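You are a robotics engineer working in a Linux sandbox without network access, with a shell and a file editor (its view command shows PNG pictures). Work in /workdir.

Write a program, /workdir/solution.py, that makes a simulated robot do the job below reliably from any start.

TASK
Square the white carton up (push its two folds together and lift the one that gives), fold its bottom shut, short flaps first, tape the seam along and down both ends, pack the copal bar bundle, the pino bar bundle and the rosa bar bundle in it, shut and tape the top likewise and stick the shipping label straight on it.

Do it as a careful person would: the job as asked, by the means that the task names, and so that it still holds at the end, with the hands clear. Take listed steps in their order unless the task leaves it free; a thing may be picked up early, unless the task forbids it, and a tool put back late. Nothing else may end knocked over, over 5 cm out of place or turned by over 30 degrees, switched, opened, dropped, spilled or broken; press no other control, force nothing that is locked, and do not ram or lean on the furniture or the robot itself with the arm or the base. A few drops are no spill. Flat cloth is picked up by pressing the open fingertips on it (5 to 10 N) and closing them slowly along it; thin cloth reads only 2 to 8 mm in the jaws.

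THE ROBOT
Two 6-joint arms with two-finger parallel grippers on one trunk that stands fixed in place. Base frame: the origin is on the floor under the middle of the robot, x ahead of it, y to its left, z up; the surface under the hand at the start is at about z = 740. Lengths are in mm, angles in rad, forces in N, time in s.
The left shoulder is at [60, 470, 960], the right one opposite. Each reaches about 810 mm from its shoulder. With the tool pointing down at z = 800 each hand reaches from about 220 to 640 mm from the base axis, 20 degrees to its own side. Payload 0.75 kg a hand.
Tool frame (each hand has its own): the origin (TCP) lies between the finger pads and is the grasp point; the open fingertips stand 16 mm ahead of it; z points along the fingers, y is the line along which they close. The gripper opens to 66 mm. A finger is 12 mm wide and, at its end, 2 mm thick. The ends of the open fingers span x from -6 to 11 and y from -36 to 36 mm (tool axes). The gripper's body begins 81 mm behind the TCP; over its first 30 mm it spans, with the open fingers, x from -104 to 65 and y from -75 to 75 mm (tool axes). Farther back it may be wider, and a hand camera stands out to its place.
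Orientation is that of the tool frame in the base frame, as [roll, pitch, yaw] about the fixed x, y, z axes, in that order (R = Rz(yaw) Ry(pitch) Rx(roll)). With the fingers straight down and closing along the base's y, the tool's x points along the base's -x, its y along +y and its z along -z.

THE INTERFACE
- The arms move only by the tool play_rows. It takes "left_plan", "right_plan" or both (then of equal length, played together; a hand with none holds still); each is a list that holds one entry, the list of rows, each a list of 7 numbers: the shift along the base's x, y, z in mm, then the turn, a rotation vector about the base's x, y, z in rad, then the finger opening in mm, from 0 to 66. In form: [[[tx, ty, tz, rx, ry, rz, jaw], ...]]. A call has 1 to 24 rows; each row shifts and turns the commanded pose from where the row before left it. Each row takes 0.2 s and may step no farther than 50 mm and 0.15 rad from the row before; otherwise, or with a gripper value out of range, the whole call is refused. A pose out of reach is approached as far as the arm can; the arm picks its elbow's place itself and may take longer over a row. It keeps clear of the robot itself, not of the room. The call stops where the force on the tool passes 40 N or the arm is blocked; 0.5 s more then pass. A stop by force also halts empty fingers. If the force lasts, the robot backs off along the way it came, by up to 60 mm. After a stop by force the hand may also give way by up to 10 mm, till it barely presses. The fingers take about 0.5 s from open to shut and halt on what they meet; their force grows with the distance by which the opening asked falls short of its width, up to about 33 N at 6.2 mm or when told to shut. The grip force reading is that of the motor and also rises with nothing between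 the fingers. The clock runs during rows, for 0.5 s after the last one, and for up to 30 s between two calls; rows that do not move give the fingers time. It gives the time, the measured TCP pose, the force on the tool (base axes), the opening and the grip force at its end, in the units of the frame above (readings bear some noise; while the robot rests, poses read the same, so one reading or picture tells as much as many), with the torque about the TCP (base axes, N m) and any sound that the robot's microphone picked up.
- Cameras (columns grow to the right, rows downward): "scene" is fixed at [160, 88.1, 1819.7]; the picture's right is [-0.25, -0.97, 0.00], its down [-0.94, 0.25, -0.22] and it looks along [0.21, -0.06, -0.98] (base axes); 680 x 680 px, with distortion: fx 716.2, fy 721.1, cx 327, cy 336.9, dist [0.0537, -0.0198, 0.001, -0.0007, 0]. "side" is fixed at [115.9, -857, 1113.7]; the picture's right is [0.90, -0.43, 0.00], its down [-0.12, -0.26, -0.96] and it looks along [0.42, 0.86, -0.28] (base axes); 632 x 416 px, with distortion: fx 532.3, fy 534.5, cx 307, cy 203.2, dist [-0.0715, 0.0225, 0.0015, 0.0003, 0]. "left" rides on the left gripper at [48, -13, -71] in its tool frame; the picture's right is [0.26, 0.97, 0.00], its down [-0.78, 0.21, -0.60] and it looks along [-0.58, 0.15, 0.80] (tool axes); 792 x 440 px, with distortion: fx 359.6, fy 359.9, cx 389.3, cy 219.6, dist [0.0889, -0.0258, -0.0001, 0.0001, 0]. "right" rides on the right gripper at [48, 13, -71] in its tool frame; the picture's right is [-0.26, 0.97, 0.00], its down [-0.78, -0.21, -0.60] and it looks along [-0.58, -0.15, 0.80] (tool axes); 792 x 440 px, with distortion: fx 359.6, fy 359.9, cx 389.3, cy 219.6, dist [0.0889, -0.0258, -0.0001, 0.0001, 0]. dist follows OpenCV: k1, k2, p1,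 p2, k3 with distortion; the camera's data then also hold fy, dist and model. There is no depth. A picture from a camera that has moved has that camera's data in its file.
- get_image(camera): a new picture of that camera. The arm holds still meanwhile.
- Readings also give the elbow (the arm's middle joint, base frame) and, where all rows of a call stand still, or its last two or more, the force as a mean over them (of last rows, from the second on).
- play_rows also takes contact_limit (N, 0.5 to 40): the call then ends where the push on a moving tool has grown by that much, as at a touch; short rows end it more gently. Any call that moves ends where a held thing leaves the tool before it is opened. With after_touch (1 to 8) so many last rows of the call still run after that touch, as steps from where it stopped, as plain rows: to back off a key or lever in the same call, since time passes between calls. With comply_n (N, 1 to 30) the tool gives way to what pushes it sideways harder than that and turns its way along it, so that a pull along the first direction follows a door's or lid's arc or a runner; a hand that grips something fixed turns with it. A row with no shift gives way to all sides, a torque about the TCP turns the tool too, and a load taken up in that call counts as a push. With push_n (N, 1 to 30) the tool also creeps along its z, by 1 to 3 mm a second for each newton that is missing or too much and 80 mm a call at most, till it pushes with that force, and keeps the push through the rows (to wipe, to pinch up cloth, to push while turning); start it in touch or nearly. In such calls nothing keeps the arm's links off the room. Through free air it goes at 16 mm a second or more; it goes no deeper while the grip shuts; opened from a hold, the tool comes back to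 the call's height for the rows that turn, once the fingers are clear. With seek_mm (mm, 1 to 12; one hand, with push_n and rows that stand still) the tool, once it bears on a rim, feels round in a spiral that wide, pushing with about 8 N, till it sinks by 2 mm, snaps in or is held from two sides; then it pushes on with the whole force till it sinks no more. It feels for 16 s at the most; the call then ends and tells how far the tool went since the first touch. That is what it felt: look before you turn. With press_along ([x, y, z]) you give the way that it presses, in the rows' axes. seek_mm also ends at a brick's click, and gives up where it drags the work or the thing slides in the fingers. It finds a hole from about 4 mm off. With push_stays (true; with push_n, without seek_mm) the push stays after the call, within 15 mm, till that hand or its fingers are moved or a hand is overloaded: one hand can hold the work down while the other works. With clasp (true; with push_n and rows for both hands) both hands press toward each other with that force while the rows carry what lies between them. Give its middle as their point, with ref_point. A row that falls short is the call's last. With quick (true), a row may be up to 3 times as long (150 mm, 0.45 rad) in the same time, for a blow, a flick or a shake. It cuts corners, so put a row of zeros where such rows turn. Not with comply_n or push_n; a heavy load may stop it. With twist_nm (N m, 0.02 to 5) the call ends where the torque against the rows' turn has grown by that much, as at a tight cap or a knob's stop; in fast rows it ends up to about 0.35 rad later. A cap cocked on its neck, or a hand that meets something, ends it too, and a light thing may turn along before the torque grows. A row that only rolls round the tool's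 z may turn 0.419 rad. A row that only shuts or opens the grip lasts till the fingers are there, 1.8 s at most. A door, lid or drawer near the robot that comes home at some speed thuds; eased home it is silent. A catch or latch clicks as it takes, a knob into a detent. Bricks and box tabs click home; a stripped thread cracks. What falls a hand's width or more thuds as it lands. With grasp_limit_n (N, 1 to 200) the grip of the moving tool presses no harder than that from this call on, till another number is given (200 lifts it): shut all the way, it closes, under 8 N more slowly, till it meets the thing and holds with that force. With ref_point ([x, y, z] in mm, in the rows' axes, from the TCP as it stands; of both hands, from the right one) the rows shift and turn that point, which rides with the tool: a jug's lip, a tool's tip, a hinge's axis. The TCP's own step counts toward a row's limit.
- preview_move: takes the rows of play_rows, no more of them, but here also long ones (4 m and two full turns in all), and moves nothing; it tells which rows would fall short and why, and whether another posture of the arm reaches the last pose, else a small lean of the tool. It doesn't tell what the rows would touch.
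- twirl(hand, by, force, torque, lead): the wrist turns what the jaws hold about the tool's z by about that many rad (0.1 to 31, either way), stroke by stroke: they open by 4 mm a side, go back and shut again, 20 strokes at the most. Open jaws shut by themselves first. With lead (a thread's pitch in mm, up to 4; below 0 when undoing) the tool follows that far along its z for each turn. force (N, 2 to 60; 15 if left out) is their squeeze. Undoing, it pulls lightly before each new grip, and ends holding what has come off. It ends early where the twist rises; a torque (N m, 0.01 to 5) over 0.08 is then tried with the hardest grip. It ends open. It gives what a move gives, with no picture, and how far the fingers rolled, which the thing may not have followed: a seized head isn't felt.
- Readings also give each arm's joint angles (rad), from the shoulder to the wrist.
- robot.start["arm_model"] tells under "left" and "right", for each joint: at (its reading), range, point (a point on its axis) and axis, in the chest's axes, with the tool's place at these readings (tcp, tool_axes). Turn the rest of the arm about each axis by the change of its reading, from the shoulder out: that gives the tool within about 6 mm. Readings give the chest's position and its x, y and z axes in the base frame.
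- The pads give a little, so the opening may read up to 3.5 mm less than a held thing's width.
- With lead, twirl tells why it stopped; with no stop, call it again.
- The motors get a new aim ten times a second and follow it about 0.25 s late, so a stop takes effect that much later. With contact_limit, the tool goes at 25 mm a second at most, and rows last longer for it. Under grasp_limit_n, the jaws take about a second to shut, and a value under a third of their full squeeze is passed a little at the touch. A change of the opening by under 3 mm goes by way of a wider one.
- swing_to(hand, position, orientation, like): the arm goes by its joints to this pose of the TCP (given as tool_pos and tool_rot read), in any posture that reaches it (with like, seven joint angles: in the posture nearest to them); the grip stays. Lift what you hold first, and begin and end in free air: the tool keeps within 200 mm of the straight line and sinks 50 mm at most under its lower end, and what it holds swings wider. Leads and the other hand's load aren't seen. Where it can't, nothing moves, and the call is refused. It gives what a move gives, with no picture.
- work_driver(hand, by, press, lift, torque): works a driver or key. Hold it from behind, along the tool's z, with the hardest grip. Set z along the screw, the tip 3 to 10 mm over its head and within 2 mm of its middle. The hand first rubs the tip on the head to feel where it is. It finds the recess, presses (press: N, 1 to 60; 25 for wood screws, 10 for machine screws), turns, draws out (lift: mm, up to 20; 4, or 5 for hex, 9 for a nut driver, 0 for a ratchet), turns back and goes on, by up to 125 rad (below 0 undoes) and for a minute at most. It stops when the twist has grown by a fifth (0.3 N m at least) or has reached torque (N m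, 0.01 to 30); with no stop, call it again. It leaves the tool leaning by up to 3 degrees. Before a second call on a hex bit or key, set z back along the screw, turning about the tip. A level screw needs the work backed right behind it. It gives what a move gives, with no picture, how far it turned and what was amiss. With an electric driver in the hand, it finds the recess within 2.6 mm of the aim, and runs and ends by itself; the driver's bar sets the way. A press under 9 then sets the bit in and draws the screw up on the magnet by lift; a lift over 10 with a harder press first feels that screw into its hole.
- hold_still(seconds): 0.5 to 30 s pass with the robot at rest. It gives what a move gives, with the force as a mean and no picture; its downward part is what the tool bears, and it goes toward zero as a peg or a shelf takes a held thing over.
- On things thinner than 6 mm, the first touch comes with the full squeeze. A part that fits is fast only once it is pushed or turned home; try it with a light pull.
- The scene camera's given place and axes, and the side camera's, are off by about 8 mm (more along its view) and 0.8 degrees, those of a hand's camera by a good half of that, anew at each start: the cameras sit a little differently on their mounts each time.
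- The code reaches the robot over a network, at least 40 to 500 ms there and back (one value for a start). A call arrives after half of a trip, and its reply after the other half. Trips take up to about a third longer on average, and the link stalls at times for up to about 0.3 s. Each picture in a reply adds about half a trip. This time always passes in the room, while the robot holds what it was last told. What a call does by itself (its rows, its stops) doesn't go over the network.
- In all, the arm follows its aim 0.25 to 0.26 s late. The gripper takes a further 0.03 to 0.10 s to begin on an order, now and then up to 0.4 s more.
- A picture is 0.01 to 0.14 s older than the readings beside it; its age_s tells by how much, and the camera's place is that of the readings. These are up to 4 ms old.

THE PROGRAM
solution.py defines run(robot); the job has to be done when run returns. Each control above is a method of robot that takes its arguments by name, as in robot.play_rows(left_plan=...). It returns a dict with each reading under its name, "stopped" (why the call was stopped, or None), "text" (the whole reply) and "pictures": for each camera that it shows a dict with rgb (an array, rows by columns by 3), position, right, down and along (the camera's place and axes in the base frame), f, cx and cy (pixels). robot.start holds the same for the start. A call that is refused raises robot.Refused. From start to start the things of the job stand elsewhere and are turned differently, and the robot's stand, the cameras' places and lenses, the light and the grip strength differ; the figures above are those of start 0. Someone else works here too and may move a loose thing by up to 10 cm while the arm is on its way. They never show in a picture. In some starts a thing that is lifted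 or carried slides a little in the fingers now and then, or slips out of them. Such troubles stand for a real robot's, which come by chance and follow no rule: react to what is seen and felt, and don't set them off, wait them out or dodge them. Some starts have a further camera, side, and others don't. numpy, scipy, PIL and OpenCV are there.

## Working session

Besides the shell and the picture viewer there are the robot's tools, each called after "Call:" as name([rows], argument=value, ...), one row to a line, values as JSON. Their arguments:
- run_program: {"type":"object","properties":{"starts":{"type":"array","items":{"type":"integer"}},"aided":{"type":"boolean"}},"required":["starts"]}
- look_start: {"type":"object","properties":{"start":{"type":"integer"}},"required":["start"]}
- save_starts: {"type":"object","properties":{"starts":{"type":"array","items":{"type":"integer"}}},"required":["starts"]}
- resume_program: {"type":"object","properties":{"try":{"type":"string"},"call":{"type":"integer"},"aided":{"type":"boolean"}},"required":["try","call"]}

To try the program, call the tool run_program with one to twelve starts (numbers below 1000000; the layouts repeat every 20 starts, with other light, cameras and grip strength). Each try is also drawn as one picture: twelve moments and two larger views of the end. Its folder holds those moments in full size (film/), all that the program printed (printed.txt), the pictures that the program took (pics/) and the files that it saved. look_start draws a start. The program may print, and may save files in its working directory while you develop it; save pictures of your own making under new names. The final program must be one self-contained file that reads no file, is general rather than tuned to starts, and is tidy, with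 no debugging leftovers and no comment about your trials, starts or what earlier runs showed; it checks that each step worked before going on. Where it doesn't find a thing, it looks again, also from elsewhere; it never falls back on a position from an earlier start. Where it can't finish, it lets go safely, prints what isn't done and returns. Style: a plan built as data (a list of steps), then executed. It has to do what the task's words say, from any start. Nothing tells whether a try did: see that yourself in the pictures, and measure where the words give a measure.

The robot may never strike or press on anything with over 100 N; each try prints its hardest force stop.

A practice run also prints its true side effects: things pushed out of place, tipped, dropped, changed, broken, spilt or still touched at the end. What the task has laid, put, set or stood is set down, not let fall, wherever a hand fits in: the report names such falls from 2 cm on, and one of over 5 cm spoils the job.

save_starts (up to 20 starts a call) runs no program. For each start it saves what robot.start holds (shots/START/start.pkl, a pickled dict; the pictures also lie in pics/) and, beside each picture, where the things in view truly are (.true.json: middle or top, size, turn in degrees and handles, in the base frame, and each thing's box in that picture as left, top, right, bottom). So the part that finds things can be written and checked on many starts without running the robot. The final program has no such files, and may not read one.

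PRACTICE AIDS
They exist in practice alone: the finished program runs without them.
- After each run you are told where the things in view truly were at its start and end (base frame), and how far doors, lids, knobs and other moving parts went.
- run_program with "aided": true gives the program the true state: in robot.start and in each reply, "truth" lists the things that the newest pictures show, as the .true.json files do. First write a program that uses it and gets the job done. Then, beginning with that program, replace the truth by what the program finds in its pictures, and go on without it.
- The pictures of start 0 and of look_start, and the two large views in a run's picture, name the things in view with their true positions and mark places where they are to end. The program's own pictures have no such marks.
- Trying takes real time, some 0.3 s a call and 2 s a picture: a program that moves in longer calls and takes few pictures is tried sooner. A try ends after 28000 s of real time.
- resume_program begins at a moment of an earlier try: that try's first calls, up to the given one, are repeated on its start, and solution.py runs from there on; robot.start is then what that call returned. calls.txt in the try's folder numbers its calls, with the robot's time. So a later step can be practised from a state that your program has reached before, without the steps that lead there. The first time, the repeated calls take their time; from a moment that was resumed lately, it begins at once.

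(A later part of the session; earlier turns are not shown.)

```bash
cd /workdir/dev; cat src/30_rig.py src/35_room.py src/50_start.py; cat harness.py | head -120
```

```text
# ---------------------------------------------------------------- the robot

NO_PUSH = np.zeros(3)
CALL_ROWS = 24


class Way:
    """A waypoint of one hand: the TCP at p, or the fingertips at tip, or a shift by.

    Turn and jaw stay as they are if left out; the push ends unless it is given again.
    The hand goes there in a straight line, or with hop by any route through free air.
    leaves is a thing that the hand acts on, as it is meant to be by then.
    """

    def __init__(self, p=None, R=None, jaw=None, tip=None, by=None, push=NO_PUSH,
                 rows=1, speed=150, hop=False, leaves=None):
        self.p, self.R, self.jaw, self.tip, self.by, self.push = p, R, jaw, tip, by, push
        self.rows, self.speed, self.hop, self.leaves = rows, speed, hop, leaves

    def after(self, p, R, jaw, push=NO_PUSH):
        R = R if self.R is None else self.R
        if self.p is not None:
            p = self.p
        if self.tip is not None:
            p = self.tip - TIP * R[:, 2]
        if self.by is not None:
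            p = p + self.by
        return p, R, jaw if self.jaw is None else self.jaw, push if self.push is None else self.push


def stay(rows=1, jaw=None, leaves=None):
    return Way(jaw=jaw, push=None, rows=rows, speed=np.inf, leaves=leaves)


class Rig:
    """The robot, moved and read in true coordinates, and what it knows of the bench."""

    def __init__(self, robot):
        self.robot = robot
        self.left, self.right = self.arms = Arm("left", 1), Arm("right", -1)
        self.fixed_cameras = [c for c in ("scene", "side") if c in robot.start["pictures"]]
        self.camera_errors, self.whites = {}, {}
        self.origin = np.zeros(3)   # where the origin of the robot's readings lies
        self.album = []             # the views taken for the calibration
        self.things = {}            # by name, as they should be by now
        self.last_seen = {}
        self.heard = ""
        self.bare = None            # which cells of BENCH_GRID were bare bench at first
        self.take(robot.start)
        self.rest_here()

    @property
    def carton(self):
        return self.things["carton"]

    @property
    def bench_front(self):
        return BENCH_GRID[np.argmax(self.bare.sum(1) > 60), 0, 0]

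    def is_bare(self, points):
        cells = np.rint((points - BENCH_GRID[0, 0]) / CELL).astype(int)[:, :2]
        return self.bare[tuple(np.clip(cells, 0, vec(self.bare.shape) - 1).astype(int).T)].mean() > 0.95

    def other(self, arm):
        return self.right if arm is self.left else self.left

    def note(self, thing):
        self.things[thing.name] = thing
        return thing

    def supposing(self, thing):
        return changed(self, things={**self.things, thing.name: thing})

    def blocks(self, *but):
        """All that stands on the bench, but for the named things."""
        return [block for name, thing in self.things.items() if name not in but for block in thing.blocks()]

    def shift_origin(self, shift):
        self.origin = self.origin + shift
        for arm in self.arms:
            arm.shoulder = arm.shoulder + shift
            arm.aim, arm.goal = ((p + shift, R) for p, R in (arm.aim, arm.goal))

    def take(self, reply):
        self.heard += str(reply.get("heard", ""))
        for arm in self.arms:
            R = Rotation.from_euler("xyz", reply[arm.name + "_tool_rot"]).as_matrix()
            arm.read = arm.ik(self.origin + reply[arm.name + "_tool_pos"], R)
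            arm.width = reply[arm.name + "_gripper_width"]
            arm.force = vec(reply[arm.name + "_wrist_force"])

    def rest_here(self):
        self.unsure = {arm.name for arm in self.arms}
        for arm in self.arms:
            arm.aim, arm.goal, arm.push = arm.fk(arm.read), arm.pose, NO_PUSH

    def call(self, control, **arguments):
        try:
            reply = getattr(self.robot, control)(**arguments)
        except self.robot.Refused as refusal:
            self.rest_here()
            raise Trouble(f"a move was refused ({refusal})") from refusal
        self.take(reply)
        if reply.get("stopped") or any("out of reach" in key for key in reply):
            self.rest_here()
            raise Trouble(f"a move was cut short ({reply['stopped'] or 'out of reach'})")

    def look(self, camera):
        picture = self.robot.get_image(camera=camera)["pictures"][camera]
        view = View(camera, picture, self.arms, self.origin).correct(self.camera_errors.get(camera, np.zeros(6)))
        return view.develop(self.whites[camera]) if self.whites else view

    def glance(self, *arms):
        """New pictures from the fixed cameras and from these hands."""
        self.call("hold_still", seconds=0.5)
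        return [self.look(camera) for camera in (*self.fixed_cameras, *(arm.name for arm in arms))]

    def swing(self, arm, p, R):
        """Go to a pose by an absolute command, which also makes the aim known."""
        arm.aim = arm.aim_for(p, R, NO_PUSH)
        self.call("swing_to", hand=arm.name, position=(arm.aim[0] - self.origin).tolist(),
                  orientation=Rotation.from_matrix(arm.aim[1]).as_euler("xyz").tolist(),
                  like=np.insert(arm.ik(*arm.aim), 2, 0).tolist())
        self.unsure.discard(arm.name)

    def play(self, paths, **options):
        """Follow {arm: [(p, R, jaw, push), ...]}, one entry a row."""
        for arm, path in paths.items():
            if min(arm.slack(*station[:2]) for station in path) < min(-4, arm.slack(*arm.goal) - 1):
                raise Trouble(f"the {arm.name} hand cannot reach there")
        rows = []
        for stations in zip(*paths.values()):
            steps = []
            for arm, (p, R, jaw, push) in zip(paths, stations):
                old, arm.aim, arm.jaw = arm.aim, arm.aim_for(p, R, push), jaw
                steps.append(np.r_[arm.aim[0] - old[0], rotvec(arm.aim[1] @ old[1].T), jaw])
            steps = vec(steps)
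            parts = int(max(norm(steps[:, :3]).max() / 49, norm(steps[:, 3:6]).max() / 0.148)) + 1
            steps[:, :6] /= parts
            rows += [steps] * parts
        for first in range(0, len(rows), CALL_ROWS):
            plans = {arm.name + "_plan": [vec(rows[first:first + CALL_ROWS])[:, k].tolist()]
                     for k, arm in enumerate(paths)}
            self.call("play_rows", **plans, **options)

    def follow(self, legs, **options):
        """Move through [{arm: Way}, ...] in straight lines."""
        paths = {arm: [(*arm.goal, arm.jaw, arm.push)] for arm in legs[0]}
        for leg in legs:
            ends = [(paths[arm][-1], way.after(*paths[arm][-1])) for arm, way in leg.items()]
            count = max(max(way.rows, int(np.ceil(stride(a, b) / (0.2 * way.speed) - 1e-6)))
                        for way, (a, b) in zip(leg.values(), ends))
            for path, (a, b) in zip(paths.values(), ends):
                path += [(a[0] + t * (b[0] - a[0]), spin(t * rotvec(b[1] @ a[1].T)) @ a[1],
                          b[2], a[3] + t * (b[3] - a[3])) for t in fractions(count)]
        self.play({arm: path[1:] for arm, path in paths.items()}, **options)

    def travel(self, leg):
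        """Move to {arm: Way} through free air, by the plainest route that keeps clear."""
        routes, cargo = {}, {}
        for arm, way in leg.items():
            p, R, jaw, _ = way.after(*arm.goal, arm.jaw)
            routes[arm] = detours(arm, p, R, jaw, 250 if way.leaves else 500)
            if way.leaves:
                cargo[arm] = (way.leaves.points(30) - p) @ R
        blocks = self.blocks(*(way.leaves.name for way in leg.values() if way.leaves))

        def timed(waiting, *picks):
            moves = {arm: routes[arm][pick] for arm, pick in zip(routes, picks)}
            if waiting:
                moves[waiting] = [stay()] * len(moves[self.other(waiting)]) + moves[waiting]
            return moves

        def margin(option, _):
            moves = timed(*option)
            return passage({arm: [stay()] + moves.get(arm, []) for arm in self.arms}, blocks, cargo)

        orders = (None, *leg) if len(leg) > 1 else (None,)
        options = mixes(orders, *(range(len(route)) for route in routes.values()))
        self.go(timed(*choose("move the hands", margin, options)))
        for arm in leg:
            if arm.name in self.unsure or norm(arm.pose[0] - arm.goal[0]) > 9:
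                self.swing(arm, *arm.goal)

    def go(self, *phases, **options):
        """Move through phases of the form {arm: [Way, ...]}, the hands in step."""
        for phase in phases:
            legs = [dict(zip(phase, ways)) for ways in itertools.zip_longest(*phase.values(), fillvalue=stay())]
            for hops, some in itertools.groupby(legs, lambda leg: any(way.hop for way in leg.values())):
                some = list(some)
                if hops:
                    for leg in some:
                        self.travel({arm: way for arm, way in leg.items() if way.hop})
                else:
                    self.follow(some, **options)
                self.things.update({way.leaves.name: way.leaves for leg in some for way in leg.values() if way.leaves})

    def park(self, *arms):
        arms = [arm for arm in arms if norm(arm.goal[0] - parked(arm)[0]) > 20]
        self.go({arm: [Way(*parked(arm), hop=True)] for arm in arms})

    def trim(self, arm, height):
        """Bring the fingertips as near to a height as the joints' friction lets them come."""
        for _ in range(4):
            if abs(height - arm.tip[2]) > 0.7:
                self.go({arm: [Way(by=0.7 * (height - arm.tip[2]) * Z)]})

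    def feel_down(self, *arms):
        """Lower the hands bit by bit till they rest on the bench; give their tips' heights over it."""
        free = {arm: arm.force[2] for arm in arms}
        for _ in range(7):
            self.go({arm: [Way(by=-1.5 * Z)] for arm in free})
            free = {arm: min(force, arm.force[2]) for arm, force in free.items() if arm.force[2] < force + 4.5}
        return {arm: np.clip(arm.tip[2] - TABLE, -4, 3) for arm in arms}


# ---------------------------------------------------------------- room to move

DOWN = frame(-Z, -X)
STAND = Block((-115, 0, 733), (300, 700, 100))
ARM_FEET = [Drum((60, y, 868), (112, 112, 35)) for y in (470, -470)]
FINGER_BALLS = vec((2, 0, 9, 6), (3, 4, -8, 8), (4, 8, -28, 11), (11, 11, -50, 13), (0, 12, -72, 14),
                   (-7, 4, -8, 8), (-16, 8, -28, 10), (-26, 11, -50, 13))
HAND_BALLS = vec(*((0, y, -96, 15) for y in (-60, -35, 35, 60)),
                 *((x, y, -96, 15) for x in (-20, 20) for y in (-25, 0, 25)),
                 (48, 13, -83, 17), (48, -13, -83, 17), (-52, 0, -118, 22), (-84, 0, -108, 24),
                 (0, 0, -130, 32), (0, 0, -165, 28), (0, 0, -200, 32))
FOREARM_BALLS = 7
AMPLE = 10   # mm of room beyond which no better variant is sought


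def parked(arm):
    return vec(320, 500 * arm.side, 1060), DOWN


def poses(arm, route, count=0):
    """Positions, rotations and jaws along a list of ways, kept up for at least count entries."""
    states = [(*arm.goal, arm.jaw, NO_PUSH)]
    for way in route + [stay()] * (count - len(route)):
        states.append(way.after(*states[-1]))
    return [vec(column) for column in zip(*states[1:])][:3]


def balls(arm, p, R, jaw, cargo=None):
    """Spheres (x, y, z, radius) for the forearm, hand, fingers and cargo in each of the poses."""
    finger = FINGER_BALLS + np.outer(jaw, [0, 0.5, 0, 0])[:, None]
    parts = [np.tile(HAND_BALLS, (len(p), 1, 1)), finger, finger * [1, -1, 1, 1]]
    if cargo is not None:
        parts.append(np.tile(np.insert(cargo, 3, 5, axis=1), (len(p), 1, 1)))
    hand = np.concatenate(parts, 1)
    hand[..., :3] = p[:, None] + hand[..., :3] @ R.transpose(0, 2, 1)
    q = arm.ik(p, R)
    elbow = arm.shoulder + about_z(-arm.side * q[:, 0]) @ about_y(q[:, 1]) @ UPPER_ARM
    fore = np.linspace(elbow, p - HAND * R[..., 2], FOREARM_BALLS, endpoint=False, axis=1)
    return np.concatenate([np.insert(fore, 3, 30, axis=2), hand], 1)


def whole_arm(arm, read, jaw):
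    """Spheres that cover all of an arm at those readings, with no gaps between them."""
    joints, _, (p, R) = arm.chain(read + arm.offsets)
    body = balls(arm, p[None], R[None], [jaw])[0]
    fingers = [np.linspace([*(p + R @ (2, side * (jaw / 2 + 1), 11)), 6.5],
                           [*(p + R @ (0, side * (jaw / 2 + 20), -70)), 24], 16) for side in (1, -1)]
    limbs = [np.linspace([*a, 45], [*b, 45], 9) for a, b in zip((joints[0] - 130 * Z, *joints[1:3]), joints[1:4])]
    return np.concatenate([body[FOREARM_BALLS:FOREARM_BALLS + len(HAND_BALLS)], *fingers, *limbs])


def clearance(thing, blocks):
    """The gap between a thing and the nearest of the blocks, if that is less than 60 mm."""
    points = thing.points()
    size = norm(points - thing.p).max() + 60
    return min([60] + [block.distance(points).min() for block in blocks if block.distance(thing.p) < size])


def margins(ways, blocks=(), touched=(), cargo=None):
    """Yield the margins, in mm, by which {arm: [Way, ...]} stay in reach and clear of things.

    Fingers and cargo, but no other part, may meet the bench and the blocks that are touched.
    """
    count, bodies = max(map(len, ways.values())), []
    for arm, route in ways.items():
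        p, R, jaw = poses(arm, route, count)
        yield arm.slack(p, R)
        q = arm.ik(p, R)
        leaps = np.abs(np.diff(q, axis=0, prepend=q[:1]))
        leaps[[i for i, way in enumerate(route) if way.hop]] = 0
        yield 60 * (1.6 - leaps)
        bodies.append(balls(arm, p, R, jaw, (cargo or {}).get(arm)))
    for body in bodies:
        bare = body[:, :FOREARM_BALLS + len(HAND_BALLS)]
        yield 4 * (bare[..., 2] - bare[..., 3] - TABLE)   # heights are known best
        for some, part in ((STAND, *ARM_FEET, *blocks), body), (touched, bare):
            for block in some:
                yield block.distance(part[..., :3]) - part[..., 3]
    for a, b in itertools.combinations(bodies, 2):
        yield norm(a[:, :, None, :3] - b[:, None, :, :3]) - a[:, :, None, 3] - b[:, None, :, 3] - 6


def passage(ways, blocks, cargo):
    """The least margin of a move, where a tight place at its very start or end is no fault."""
    steps = np.max([norm(np.diff(poses(arm, route, max(map(len, ways.values())))[0], axis=0))
                    for arm, route in ways.items()], 0)
    gone = np.r_[0, np.cumsum(steps + 5)]
    near_start, near_end = np.clip(1.5 - gone / 60, 0, 1), np.clip(1.5 - (gone[-1] - gone) / 60, 0, 1)
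    least = np.inf
    for margin in margins(ways, blocks, cargo=cargo):
        m = margin.reshape(len(gone), -1).min(1)
        excuse = np.maximum(np.maximum(near_start, m == m[0]) * max(12 - m[0], 0),
                            np.maximum(near_end, m == m[-1]) * max(12 - m[-1], 0))
        least = min(least, (m + excuse).min())
    return least


def within_reach(arm, p, R):
    """The pose, or one near it that the arm can take."""
< truncated lines 316-324 >
...3) * back, R)

    def through(*vias):
        route, stops = [], (arm.goal, *vias, (p, R))
        for a, b in zip(stops, stops[1:]):
            qa, qb = arm.ik(*a), arm.ik(*b)
            count = int(norm((qb - qa) * [1.3, 1.3, 1, 0.8, 1, 0.8]) / 0.13) + 1
            for t in fractions(count):
                here = arm.fk(qa + t * (qb - qa))
                sag = a[0][2] + t * (b[0][2] - a[0][2]) - here[0][2]
                route.append(Way(*(lifted(*here, sag) if sag > 2 else here), jaw, speed=speed))
        return route

    here = arm.goal
    return [through(), through(lifted(*here, 70), lifted(p, R, 50)),
            through(lifted(*here, 160), lifted(p, R, 130)),
            through(lifted(*here, 50), lifted(*here, 110, 130), lifted(p, R, 110, 130), lifted(p, R, 50)),
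            through(lifted(*here, 90), lifted(*here, 150, 90), parked(arm), lifted(p, R, 150, 90), lifted(p, R, 70))]


def best(margin, options, enough=-np.inf):
    """The first of the options with ample room, or else the one with the most, and that room.

    margin(option, enough) may cut its work short once it knows that it gives less than enough.
    """
    found, most = None, -np.inf
    for option in options:
        room = margin(option, max(most, enough))
        if room > most:
            found, most = option, room
        if most >= AMPLE:
            break
    return found, most


def least(rooms, enough):
    found = np.inf
    for room in rooms:
        found = min(found, np.min(room))
        if found <= enough:
            break
    return found


def choose(what, margin, options):
    option, room = best(margin, options)
    if room < -3:
        raise Trouble(f"there is no room to {what}")
    return option


def mixes(*choices):
    """All combinations of the choices, those of early entries first."""
    picks = sorted(itertools.product(*(range(len(c)) for c in choices)), key=sum)
    return [tuple(c[i] for c, i in zip(choices, pick)) for pick in picks]


class Motion:
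    """One thing to do with the hands, in variants.

    Put before a function that yields its phases, whose last arguments are picked from the choices.
    """

    def __init__(self, purpose, *choices, touches=()):
        self.purpose, self.options, self.touches = purpose, mixes(*choices), touches

    def __call__(self, phases):
        self.phases = phases
        return self

    def rooms(self, rig, *arguments):
        ways = {}
        for phase in self.phases(rig, *arguments):
            done = max(map(len, ways.values()), default=0)
            for arm, route in phase.items():
                before = ways.get(arm, route[:1] * done)
                ways[arm] = before + [stay()] * (done - len(before)) + route
        states = dict.fromkeys(way.leaves for route in ways.values() for way in route if way.leaves)
        moved = {thing.name for thing in states}
        blocks = rig.blocks(*moved, *self.touches)
        yield from margins(ways, blocks, [b for name in self.touches for b in rig.things[name].firm_blocks()])
        for name in moved:
            before = clearance(rig.things[name], blocks + [STAND])
            gaps = (clearance(thing, blocks + [STAND]) for thing in states if thing.name == name)
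            yield from (2 * gap - AMPLE for gap in gaps if gap < before - 1)

    def margin(self, rig, *arguments):
        return lambda option, enough: least(self.rooms(rig, *arguments, *option), enough)

    def room(self, rig, *arguments, enough=-np.inf):
        return best(self.margin(rig, *arguments), self.options, enough)[1]

    def variant(self, rig, *arguments):
        return choose(self.purpose, self.margin(rig, *arguments), self.options)

    def plan(self, rig, *arguments):
        return list(self.phases(rig, *arguments, *self.variant(rig, *arguments)))


# ---------------------------------------------------------------- steps: getting ready

BUNDLES = "copal", "pino", "rosa"
BENCH_MIDDLE = vec(560, -110, 780)
LOOKOUTS = ((460, 160, 1080, 30), (260, 320, 1000, -10), (260, 140, 1100, -170),
            (340, 240, 1020, -100), (450, 300, 950, -120), (280, 480, 960, -40))


def check(good, complaint):
    if not good:
        raise Trouble(complaint)


def approach(rig, name, motion, *arguments, free=None):
    """Go to where a motion begins and look at the named thing again; give the motion's other phases."""
    for _ in range(4):
        before, variant = rig.things[name], motion.variant(rig, *arguments)
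        first = next(motion.phases(rig, *arguments, *variant))
        rig.go(first)
        locate(rig, name, rig.glance(*first), free)
        if norm(rig.things[name].points(1000) - before.points(1000)).max() < 18:
            first, *rest = motion.phases(rig, *arguments, *variant)
            rig.go({arm: [changed(route[-1], hop=False)] for arm, route in first.items()})
            return rest
    raise Trouble(f"the {name} does not stay in its place")


def calibrate(rig):
    """Look at the bench from several postures and find the errors of joints and cameras."""
    rig.album = []
    for arm in rig.arms:
        rig.swing(arm, vec(380, 200 * arm.side - 40, 1060), DOWN)
    for x, y, z, roll in LOOKOUTS:
        places = {arm: vec(x, y * arm.side - 40, z) for arm in rig.arms}
        rig.travel({arm: Way(p, gaze(arm, p, BENCH_MIDDLE, roll), 66) for arm, p in places.items()})
        rig.call("hold_still", seconds=0.5)
        rig.album += [rig.look(arm.name) for arm in rig.arms]
    rig.park(*rig.arms)
    rig.album += rig.glance()
    goals = [arm.ik(*arm.goal) - arm.offsets for arm in rig.arms]
    rig.camera_errors, miss = fit_errors(rig.album, rig.arms)
    for arm, q in zip(rig.arms, goals):
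        arm.goal = arm.fk(q + arm.offsets)
    check(miss < 0.002, "the pictures do not agree")


def align(rig, view):
    """Correct a fixed camera's error by the outlines of the things."""
    scenery = changed(Thing("scenery", view.p), parts=[block.moved(-view.p, np.eye(3)) for block in rig.blocks()])
    seen = fit(scenery, [view], [], (8, 8, 8, 0.8, 0.8, 0.8))
    rig.camera_errors[view.name] -= np.r_[seen.p - view.p, rotvec(seen.R)]


def survey(rig):
    """Find the things on the bench, and the bench's height and extent."""
    views = rig.album + [rig.look(arm.name) for arm in rig.arms]
    rig.whites = {name: white_of([v for v in views if v.name == name]) for name in rig.camera_errors}
    views = [view.develop(rig.whites[view.name]) for view in views if view.name != "side"]
    rig.things, heights = {}, []
    for thing in Gun("gun"), Feeder("feeder"), Carton("carton"), Leaflet("leaflet"), *map(Bundle, BUNDLES):
        others, doubted = rig.blocks(), 0 if thing.name in BUNDLES else 3   # the bundles have one outline
        found = recognise(sightings(thing, views, others), views, others, doubted)
        for y in -150, 150, -400:
            if not found:
                views += overview(rig, vec(480, y, TABLE))
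                found = recognise(sightings(thing, views, others), views, others, doubted)
        check(found or thing.name == "leaflet", f"the {thing.name} is not to be seen")
        if found:
            heights.append(fit(rig.note(found), views, others, (3, 3, 6), reaches=(8, 4)).p[2] - thing.p[2])
    shift = -Z * np.median(heights)
    rig.shift_origin(shift)
    for view in views:
        view.p = view.p + shift
    for name, thing in rig.things.items():
        thing = changed(thing, p=thing.foot + Z * thing.height)
        rig.note(fit(thing, views, rig.blocks(name), (3, 3, 0, 0, 0, 1), reaches=(6, 4)))
    if "side" in rig.fixed_cameras:   # it has too few features in common with the other cameras
        align(rig, rig.look("side"))
    rig.things["gun"].home = rig.things["gun"].place
    rig.bare = evidence(views, BENCH_GRID, "bench", rig.blocks()) > 0




# ================================================================ DEV HARNESS
import os, pickle, time, builtins, glob, traceback, io
from scipy.optimize import least_squares
np.set_printoptions(suppress=True,precision=1,linewidth=220)
T0=time.time(); REAL=os.getcwd().startswith('/workdir/runs'); cv2.setNumThreads(1)
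def log(*a):
    s=' '.join(' '.join(map(str,a)).split()).replace('[ ','[').replace(', ',',')
    if REAL:
        with open('out.txt','a') as f: builtins.print(s,file=f)
    else: builtins.print(s,flush=True)
print=lambda *a:log('!!',*a)
I=lambda v:np.round(v).astype(int)
class Pk(pickle.Pickler):
    def persistent_id(s,o):
        if isinstance(o,type) and o.__module__==Rig.__module__ and globals().get(o.__name__) is o: return o.__name__
class Un(pickle.Unpickler):
    def persistent_load(s,k): return globals()[k]
def dump(o,f,mode='ab'):
    if REAL or mode=='wb':
        with open(f,mode) as f: Pk(f).dump(o)
def loads(f):
    out=[]
    with open(f,'rb') as f:
        while True:
            try: out.append(Un(f).load())
            except (EOFError,pickle.UnpicklingError): return out
View.__getstate__=lambda s:{k:v for k,v in vars(s).items() if k not in('rgb','image','paints','arm_depth')}
class Spy:
    def __init__(s,robot): s.r=robot; s.start=robot.start; s.Refused=robot.Refused; s.n=0; s.pics=0; s.truth={}; s.time=0; s.note(s.start)
    def note(s,r):
        s.time=r.get('time',s.time)
        for t in r.get('truth',[]): s.truth[t['name'].replace('white carton ','')]=dict(t,n=s.n)
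    def __getattr__(s,k):
        def f(**a):
            r=getattr(s.r,k)(**a); s.n+=1; s.note(r); s.reply=r; return r
        return f
NAMES=dict(gun='red tape gun',feeder='label feeder',leaflet='leaflet',label='shipping label',**{n:n+' bar bundle' for n in BUNDLES})
def true_carton(T,fresh=0):
    n=max(t['n'] for k,t in T.items() if 'wall' in k or 'flap' in k); F={k:t for k,t in T.items() if t['n']>=n-fresh}; c=Carton('carton')
    c.opened=max((T[k] for k in('left wall','right wall') if k in T),key=lambda t:t['n'])['now']
    c.flaps=vec([[T.get(f'{s} {e} flap',{}).get('now',0) for s in('front','right','back','left')] for e in('bottom','top')])
    names=['white carton','right wall','back wall','left wall']+[f'{s} {e} flap' for e in('bottom','top') for s in('front','right','back','left')]
    m,p=map(vec,zip(*[(b.p,F[k]['centre']) for k,b in zip(names,c.parts) if k in F])); c.R=Rotation.align_vectors(p-p.mean(0),m-m.mean(0))[0].as_matrix(); c.p=p.mean(0)-c.R@m.mean(0); return c
def true_thing(T,name,shift=None):
    if 'white carton' not in T: return None
    if name=='carton': th=true_carton(T)
    else:
        t=T.get(NAMES[name])
        if not t: return None
        th=dict(gun=Gun,feeder=Feeder,leaflet=Leaflet,label=Label).get(name,Bundle)(name)
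        th=th.placed(*(t['handles'][0] if name=='gun' else t['centre'])[:2],t['yaw']+90*(name!='gun')); th.tilt=t['tilt']
        if name in BUNDLES or name=='label': th.p[2]=t['centre'][2]-12.5*(name!='label')
    if shift: th=changed(th,p=shift[1]@th.p+shift[0],R=shift[1]@th.R)
    return th
def cstr(c): return f"{I(c.place)} k{np.degrees(np.arcsin(np.clip(c.R[2,1],-1,1))):.0f} z{c.p[2]-740:.0f} o{c.opened:.0f} f{I(c.folds)}" if c.opened>8 else str(I(c.place))
def error_of(a,t):
    e=np.r_[(a.foot-t.foot)[:2],a.p[2]-t.p[2],wrap(a.yaw-t.yaw,180)]
    return np.r_[e,a.opened-t.opened,a.folds-t.folds] if a.name=='carton' and t.opened>8 else e
def gun_truth(g):
    t=g.robot.truth.get('red tape gun')
    if not t or not g.shift: return
    R=g.right; Q=R.pose[1]; h,c=[(g.shift[1]@vec(x)+g.shift[0]-R.tip)@Q for x in(t['handles'][0],t['centre'])]
    def rot(x): return turn(X,x[2])@level(x[1])@leaning(X,x[0],Z)
    def res(x):
        G=rot(x); return np.r_[57*(unit(G@(c-h))-unit(vec(94.3,16,0))),np.degrees(np.arccos((Q@G.T)[2,2]))-t['tilt'],x[2]/12]
    G=rot(least_squares(res,[47,0,0]).x); return vec(94.3,16,2)-G@c,G
def gstr(h):
    if not h: return '-'
    G=h[1]; return f'{I(h[0])}/{np.degrees(np.arcsin(G[0,2])):.1f}/{np.degrees(np.arcsin(G[0,1])):.1f}/t{np.degrees(np.arcsin(G[2,1])):.0f}'
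class DevRig(Rig):
    shift=None; heard=""
    def __getstate__(s): return {k:v for k,v in vars(s).items() if k not in('robot','album')}
    def __copy__(s): o=object.__new__(type(s)); vars(o).update(vars(s)); return o
    def true(s,name): return true_thing(s.robot.truth,name,s.shift)
    def call(s,control,**a):
        n=s.robot.n
        try: Rig.call(s,control,**a)
        finally:
            if s.robot.n>n and REAL:
                r=s.robot.reply; h=str(r.get('heard') or '')
                if h: log('  heard',f'#{s.robot.n}',{k:h.count(k) for k in('rip','snap','thud','click','crack') if k in h} or h)
                if r['stopped']: s.say(control)
                for k in r:
                    if 'out of reach' in k: s.say(control); log('#0',k,r[k])
                dump(dict(n=s.robot.n,time=r['time'],control=control,args=a,truth=s.robot.truth,arms=s.arms,heard=h,text=r['text'] if r['stopped'] else '',torque=[r[x.name+'_ft_torque'] for x in s.arms]),'log.pkl')
    def look(s,c):
        v=Rig.look(s,c); v.n=s.robot.n; dump(dict(view=v,truth=s.robot.truth,things=s.things,shift=s.shift),'views.pkl'); return v
    def feel_down(s,*a):
        h=Rig.feel_down(s,*a)
        if REAL: log('  floors',{a.name[0]:round(float(v),1) for a,v in h.items()})
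        return h
    def say(s,tag,*x):
        log(f"#{s.robot.n} {tag}",*[f"| {a.name[0]} {I(a.tip)} F{I(a.force)} w{a.width:.0f}" for a in s.arms],*x)
_locate,_grip_on,_attempt,_choose,_support=locate,grip_on,attempt,choose,support; SUP=[]
def support(*a,**k):
    r=_support(*a,**k); SUP.append(int(10*r)); return r
def locate(g,name,views=None,free=None):
    old=g.things[name]; SUP.clear()
    try: out=_locate(g,name,views,free)
    except Trouble:
        t=g.true(name); log(f'  LOST {name} #{g.robot.n}',SUP[:12],t and (cstr(t) if name=='carton' else (I(t.p),round(t.yaw),t.tilt)))
        if not(HELP and t): raise
        g.note(changed(old,**vars(t))); return g.glance(*g.arms)
    a,t=g.things[name],g.true(name); s=f'  see {name} #{g.robot.n} {cstr(a) if name=="carton" else I(a.place)} s{SUP[:5]} moved{I(error_of(a,old)[[0,1,3]])}'
    if t:
        e=error_of(a,t); bad=np.abs(e[:4]).max()>6 or np.abs(e).max()>9; s+=f' err{I(e)}'+' BAD'*int(bad)
        if bad and HELP: g.note(changed(a,**vars(t)))
    log(s); return out
def grip_on(g,arm,name,grip,*a):
    SUP.clear(); r=_grip_on(g,arm,name,grip,*a); t=None
    if name=='gun': t=gun_truth(g)
    elif g.true(name): t=changed(g.things[name].held(arm.tip,arm.pose[1],grip),p=g.true(name).p).grip(arm.tip,arm.pose[1])
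    s=f'  grip {name} #{g.robot.n} meant{gstr(grip)} seen{gstr(r)} true{gstr(t)} s{SUP} w{arm.width}'
    if name=='label' and t: s=f"  grip label #{g.robot.n} s{SUP} seen{r and (I(r[0]),round(-yaw_of(r[1][:,2]),1))} true{I(t[0])} {wrap(g.true(name).yaw-yaw_of(arm.pose[1][:,2])):.1f}"
    if name=='gun' and t:
        e=(Gun.roller-r[0])@r[1]@t[1].T-(Gun.roller-t[0]) if r else vec(99,0,0); s+=f' roller err{I(e)}'
        if HELP and norm(e)>8: r=t; s+=' BAD'
    log(s); return r
```

```bash
cd /workdir/dev; free -m; cat /sys/fs/cgroup/memory.max /sys/fs/cgroup/memory.peak 2>/dev/null; cat /sys/fs/cgroup/memory.events 2>/dev/null; dmesg 2>/dev/null | tail -5; sed -n 120,220p harness.py; cat mk.py; cat ed.py
```

```text
               total        used        free      shared  buff/cache   available
Mem:            3984         373        3461          13         398        3611
Swap:              0           0           0
    log(s); return r
def why(f):
    global margins
    W=[]; old=margins
    def spy(ways,blocks=(),touched=(),cargo=None):
        names=[a.name[0]+k for a in ways for k in('.reach','.jump')]+[f'{a.name[0]}.{k}' for a in ways for k in['bench','stand','footL','footR']+[f'b{I(b.p)}' for b in blocks]+[f't{I(b.p)}' for b in touched]]+['arms']
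        for k,m in zip(names,old(ways,blocks,touched,cargo)):
            i=np.unravel_index(m.argmin(),m.shape); x=''
            if 'reach' in k:
                a=[a for a in ways if a.name[0]==k[0]][0]; p,R,_=poses(a,ways[a],999); q=a.ik(p[i[0]],R[i[0]])-a.offsets; j=np.minimum(q-JOINT_MIN,JOINT_MAX-q); x=f'q{j.argmin()+1}={q[j.argmin()]:.1f}' if abs(300*j.min()-m.min())<.01 else ''
            W.append((m.min(),f'{k}{[int(j) for j in i]}{x}')); yield m
    margins=spy
    try: m=f()
    finally: margins=old
    return f'm{m:.0f} '+(min(W)[1] if min(W)[0]<=m else 'thing')*int(m<10)
def variant(s,rig,*a):
    o,m=best(s.margin(rig,*a),s.options)
    if m<TALK: log('  plan',s.purpose,o,why(lambda:least(s.rooms(rig,*a,*o),-np.inf)))
    if m<-3 and REAL: raise Trouble('there is no room to '+s.purpose)
    return o
Motion.variant=variant; TALK=4; SPLIT={}
def choose(what,margin,options):
    t=time.time(); o,m=best(margin,options)
    if what=='move the hands':
        if m<TALK: log('  travel',[getattr(x,'name',x) for x in o],why(lambda:margin(o,0)),[f.name for f in traceback.extract_stack()[-5:-3]])
    else: log('  choose',what.split()[0],o if o is None else I(o),f'm{m:.0f} {time.time()-t:.0f}s')
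    if m<-3 and REAL or o is None: raise Trouble('there is no room to '+what)
    return o
_bp=Station.best_place
def bp(s,*a):
    t=time.time(); o,m=_bp(s,*a); log('  choose work',o if o is None else I(o),f'm{m:.0f} {time.time()-t:.0f}s'); return o,m
Station.best_place=bp
def attempt(g,title,action,*args):
    i=next((i for i,s in enumerate(PLAN) if s.title==title),None); sp=g.robot
    if i is not None and REAL:
        dump(dict(i=i,n=sp.n,time=sp.time,truth=sp.truth,rig=g),'marks.pkl'); t=g.true('carton')
        log(f'={i} {action.__name__} #{sp.n} {sp.time:.0f}s',cstr(t) if t and cstr(t)!=getattr(g,'said','') else ''); g.said=t and cstr(t)
    global CALL_ROWS; CALL_ROWS=SPLIT.get(i,24)
    ok=_attempt(g,title,action,*args)
    if action is survey and ok and g.true('carton'):
        a,b=map(vec,zip(*[(t.foot,g.true(k).foot) for k,t in g.things.items() if g.true(k) and norm(t.foot-g.true(k).foot)<25])); A,B=a-a.mean(0),b-b.mean(0)
        R=about_z(np.cross(B,A)[:,2].sum()/(B*B).sum()); g.shift=a.mean(0)-R@b.mean(0),R
        log('  survey',f'z{g.origin[2]:.1f} front {g.bench_front}',*[f'{k}{I(e)}' for k,t in g.things.items() if g.true(k) and np.abs(e:=error_of(t,g.true(k))).max()>2.5],'' if 'leaflet' in g.things else 'NO LEAFLET')
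    return ok
def report(g):
    c=g.true('carton')
    if c:
        o,u,n=c.axes; log('END',cstr(c),'low',I(c.flaps[1-c.upper]),*[f'{k}{I((t.p-o)@frame(Z,u))}/{wrap(t.yaw-c.yaw,180):.0f}/{t.tilt}' for k in(*BUNDLES,'label') if (t:=g.true(k))])
    log(f'END #{g.robot.n} {g.robot.time:.0f}s real {time.time()-T0:.0f} cpu {time.process_time():.0f}')
def run(robot):
    sp=Spy(robot); g=DevRig(sp); i=0
    if sp.time>2:
        ms=[m for r,n in RESUME for m in loads(f'/workdir/runs/{r}/marks.pkl') if m['n']==n]
        m=min(ms,key=lambda m:sum(norm(a.read-b.read) for a,b in zip(m['rig'].arms,g.arms))+abs(m['time']-sp.time)/100)
        g=m['rig']; g.robot=sp; sp.n=m['n']; sp.truth=m['truth'] if sp.truth else {}; i=m['i']
    try: execute(g,i)
    except Exception as e: log('EXC',repr(e),[f'{f.name}:{f.line[:70]}' for f in traceback.extract_tb(e.__traceback__)[-4:]])
    report(g)
#!/usr/bin/env python3
# mk.py [final] [help] [tries=N] [stop=I] [RUN_start:stepindex ...] [extra.py] -> solution.py and dev/lib.py
import sys,glob,py_compile,os,time,re
os.chdir('/workdir/dev'); a=sys.argv[1:]; R=[]; tail=''
src=''.join(open(f).read() for f in sorted(glob.glob('src/*.py')))
for x in a:
    if ':' in x:
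        r,i=x.split(':'); r=r.replace('_','_start') if 'start' not in r else r; d=(glob.glob(f'/workdir/runs/{r}')or glob.glob(f'/workdir/runs/{r}*'))[0]; n=int(i[1:]) if i[0]=='#' else int(re.search(rf'^={i} \S+ #(\d+)',open(d+'/out.txt').read(),re.M)[1]); assert re.search(rf'^=\d+ \S+ #{n} ',open(d+'/out.txt').read(),re.M),'no such mark'; R.append((os.path.basename(d),n)); print('resume',*R[-1])
    if x.startswith('tries='): tail+=f'TRIES={x[6:]}\n'
    if x.startswith('stop='): tail+=f'del PLAN[{x[5:]}:]\n'
    if x.startswith('split='): tail+='SPLIT[%s]=%s\n'%tuple(x[6:].split(','))
    if x.endswith('.py'): tail+=open(x).read()
lib=src+f'RESUME={R!r}; HELP={"help" in a}\n'+open('harness.py').read()
open('lib.py','w').write(lib); py_compile.compile('lib.py',doraise=True)
if a: open('../solution.py','w').write(src if 'final' in a else lib+tail)
print(time.strftime('%d %H:%M'))
def ed(f,*pairs):
    f=f if '/' in f or f.endswith('.py') else __import__('glob').glob(f'/workdir/dev/src/{f}*')[0]; s=open(f).read()
    for a,b in zip(pairs[::2],pairs[1::2]):
        if '...' in a and a not in s:
            x,y=a.split('...',1) if a.count('...')==1 else a.split('…'); i=s.index(x); j=s.index(y,i+len(x)); s=s[:i]+b+s[j+len(y):]
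        else:
            assert s.count(a)==1,(s.count(a),a); s=s.replace(a,b)
    open(f,'w').write(s)
```

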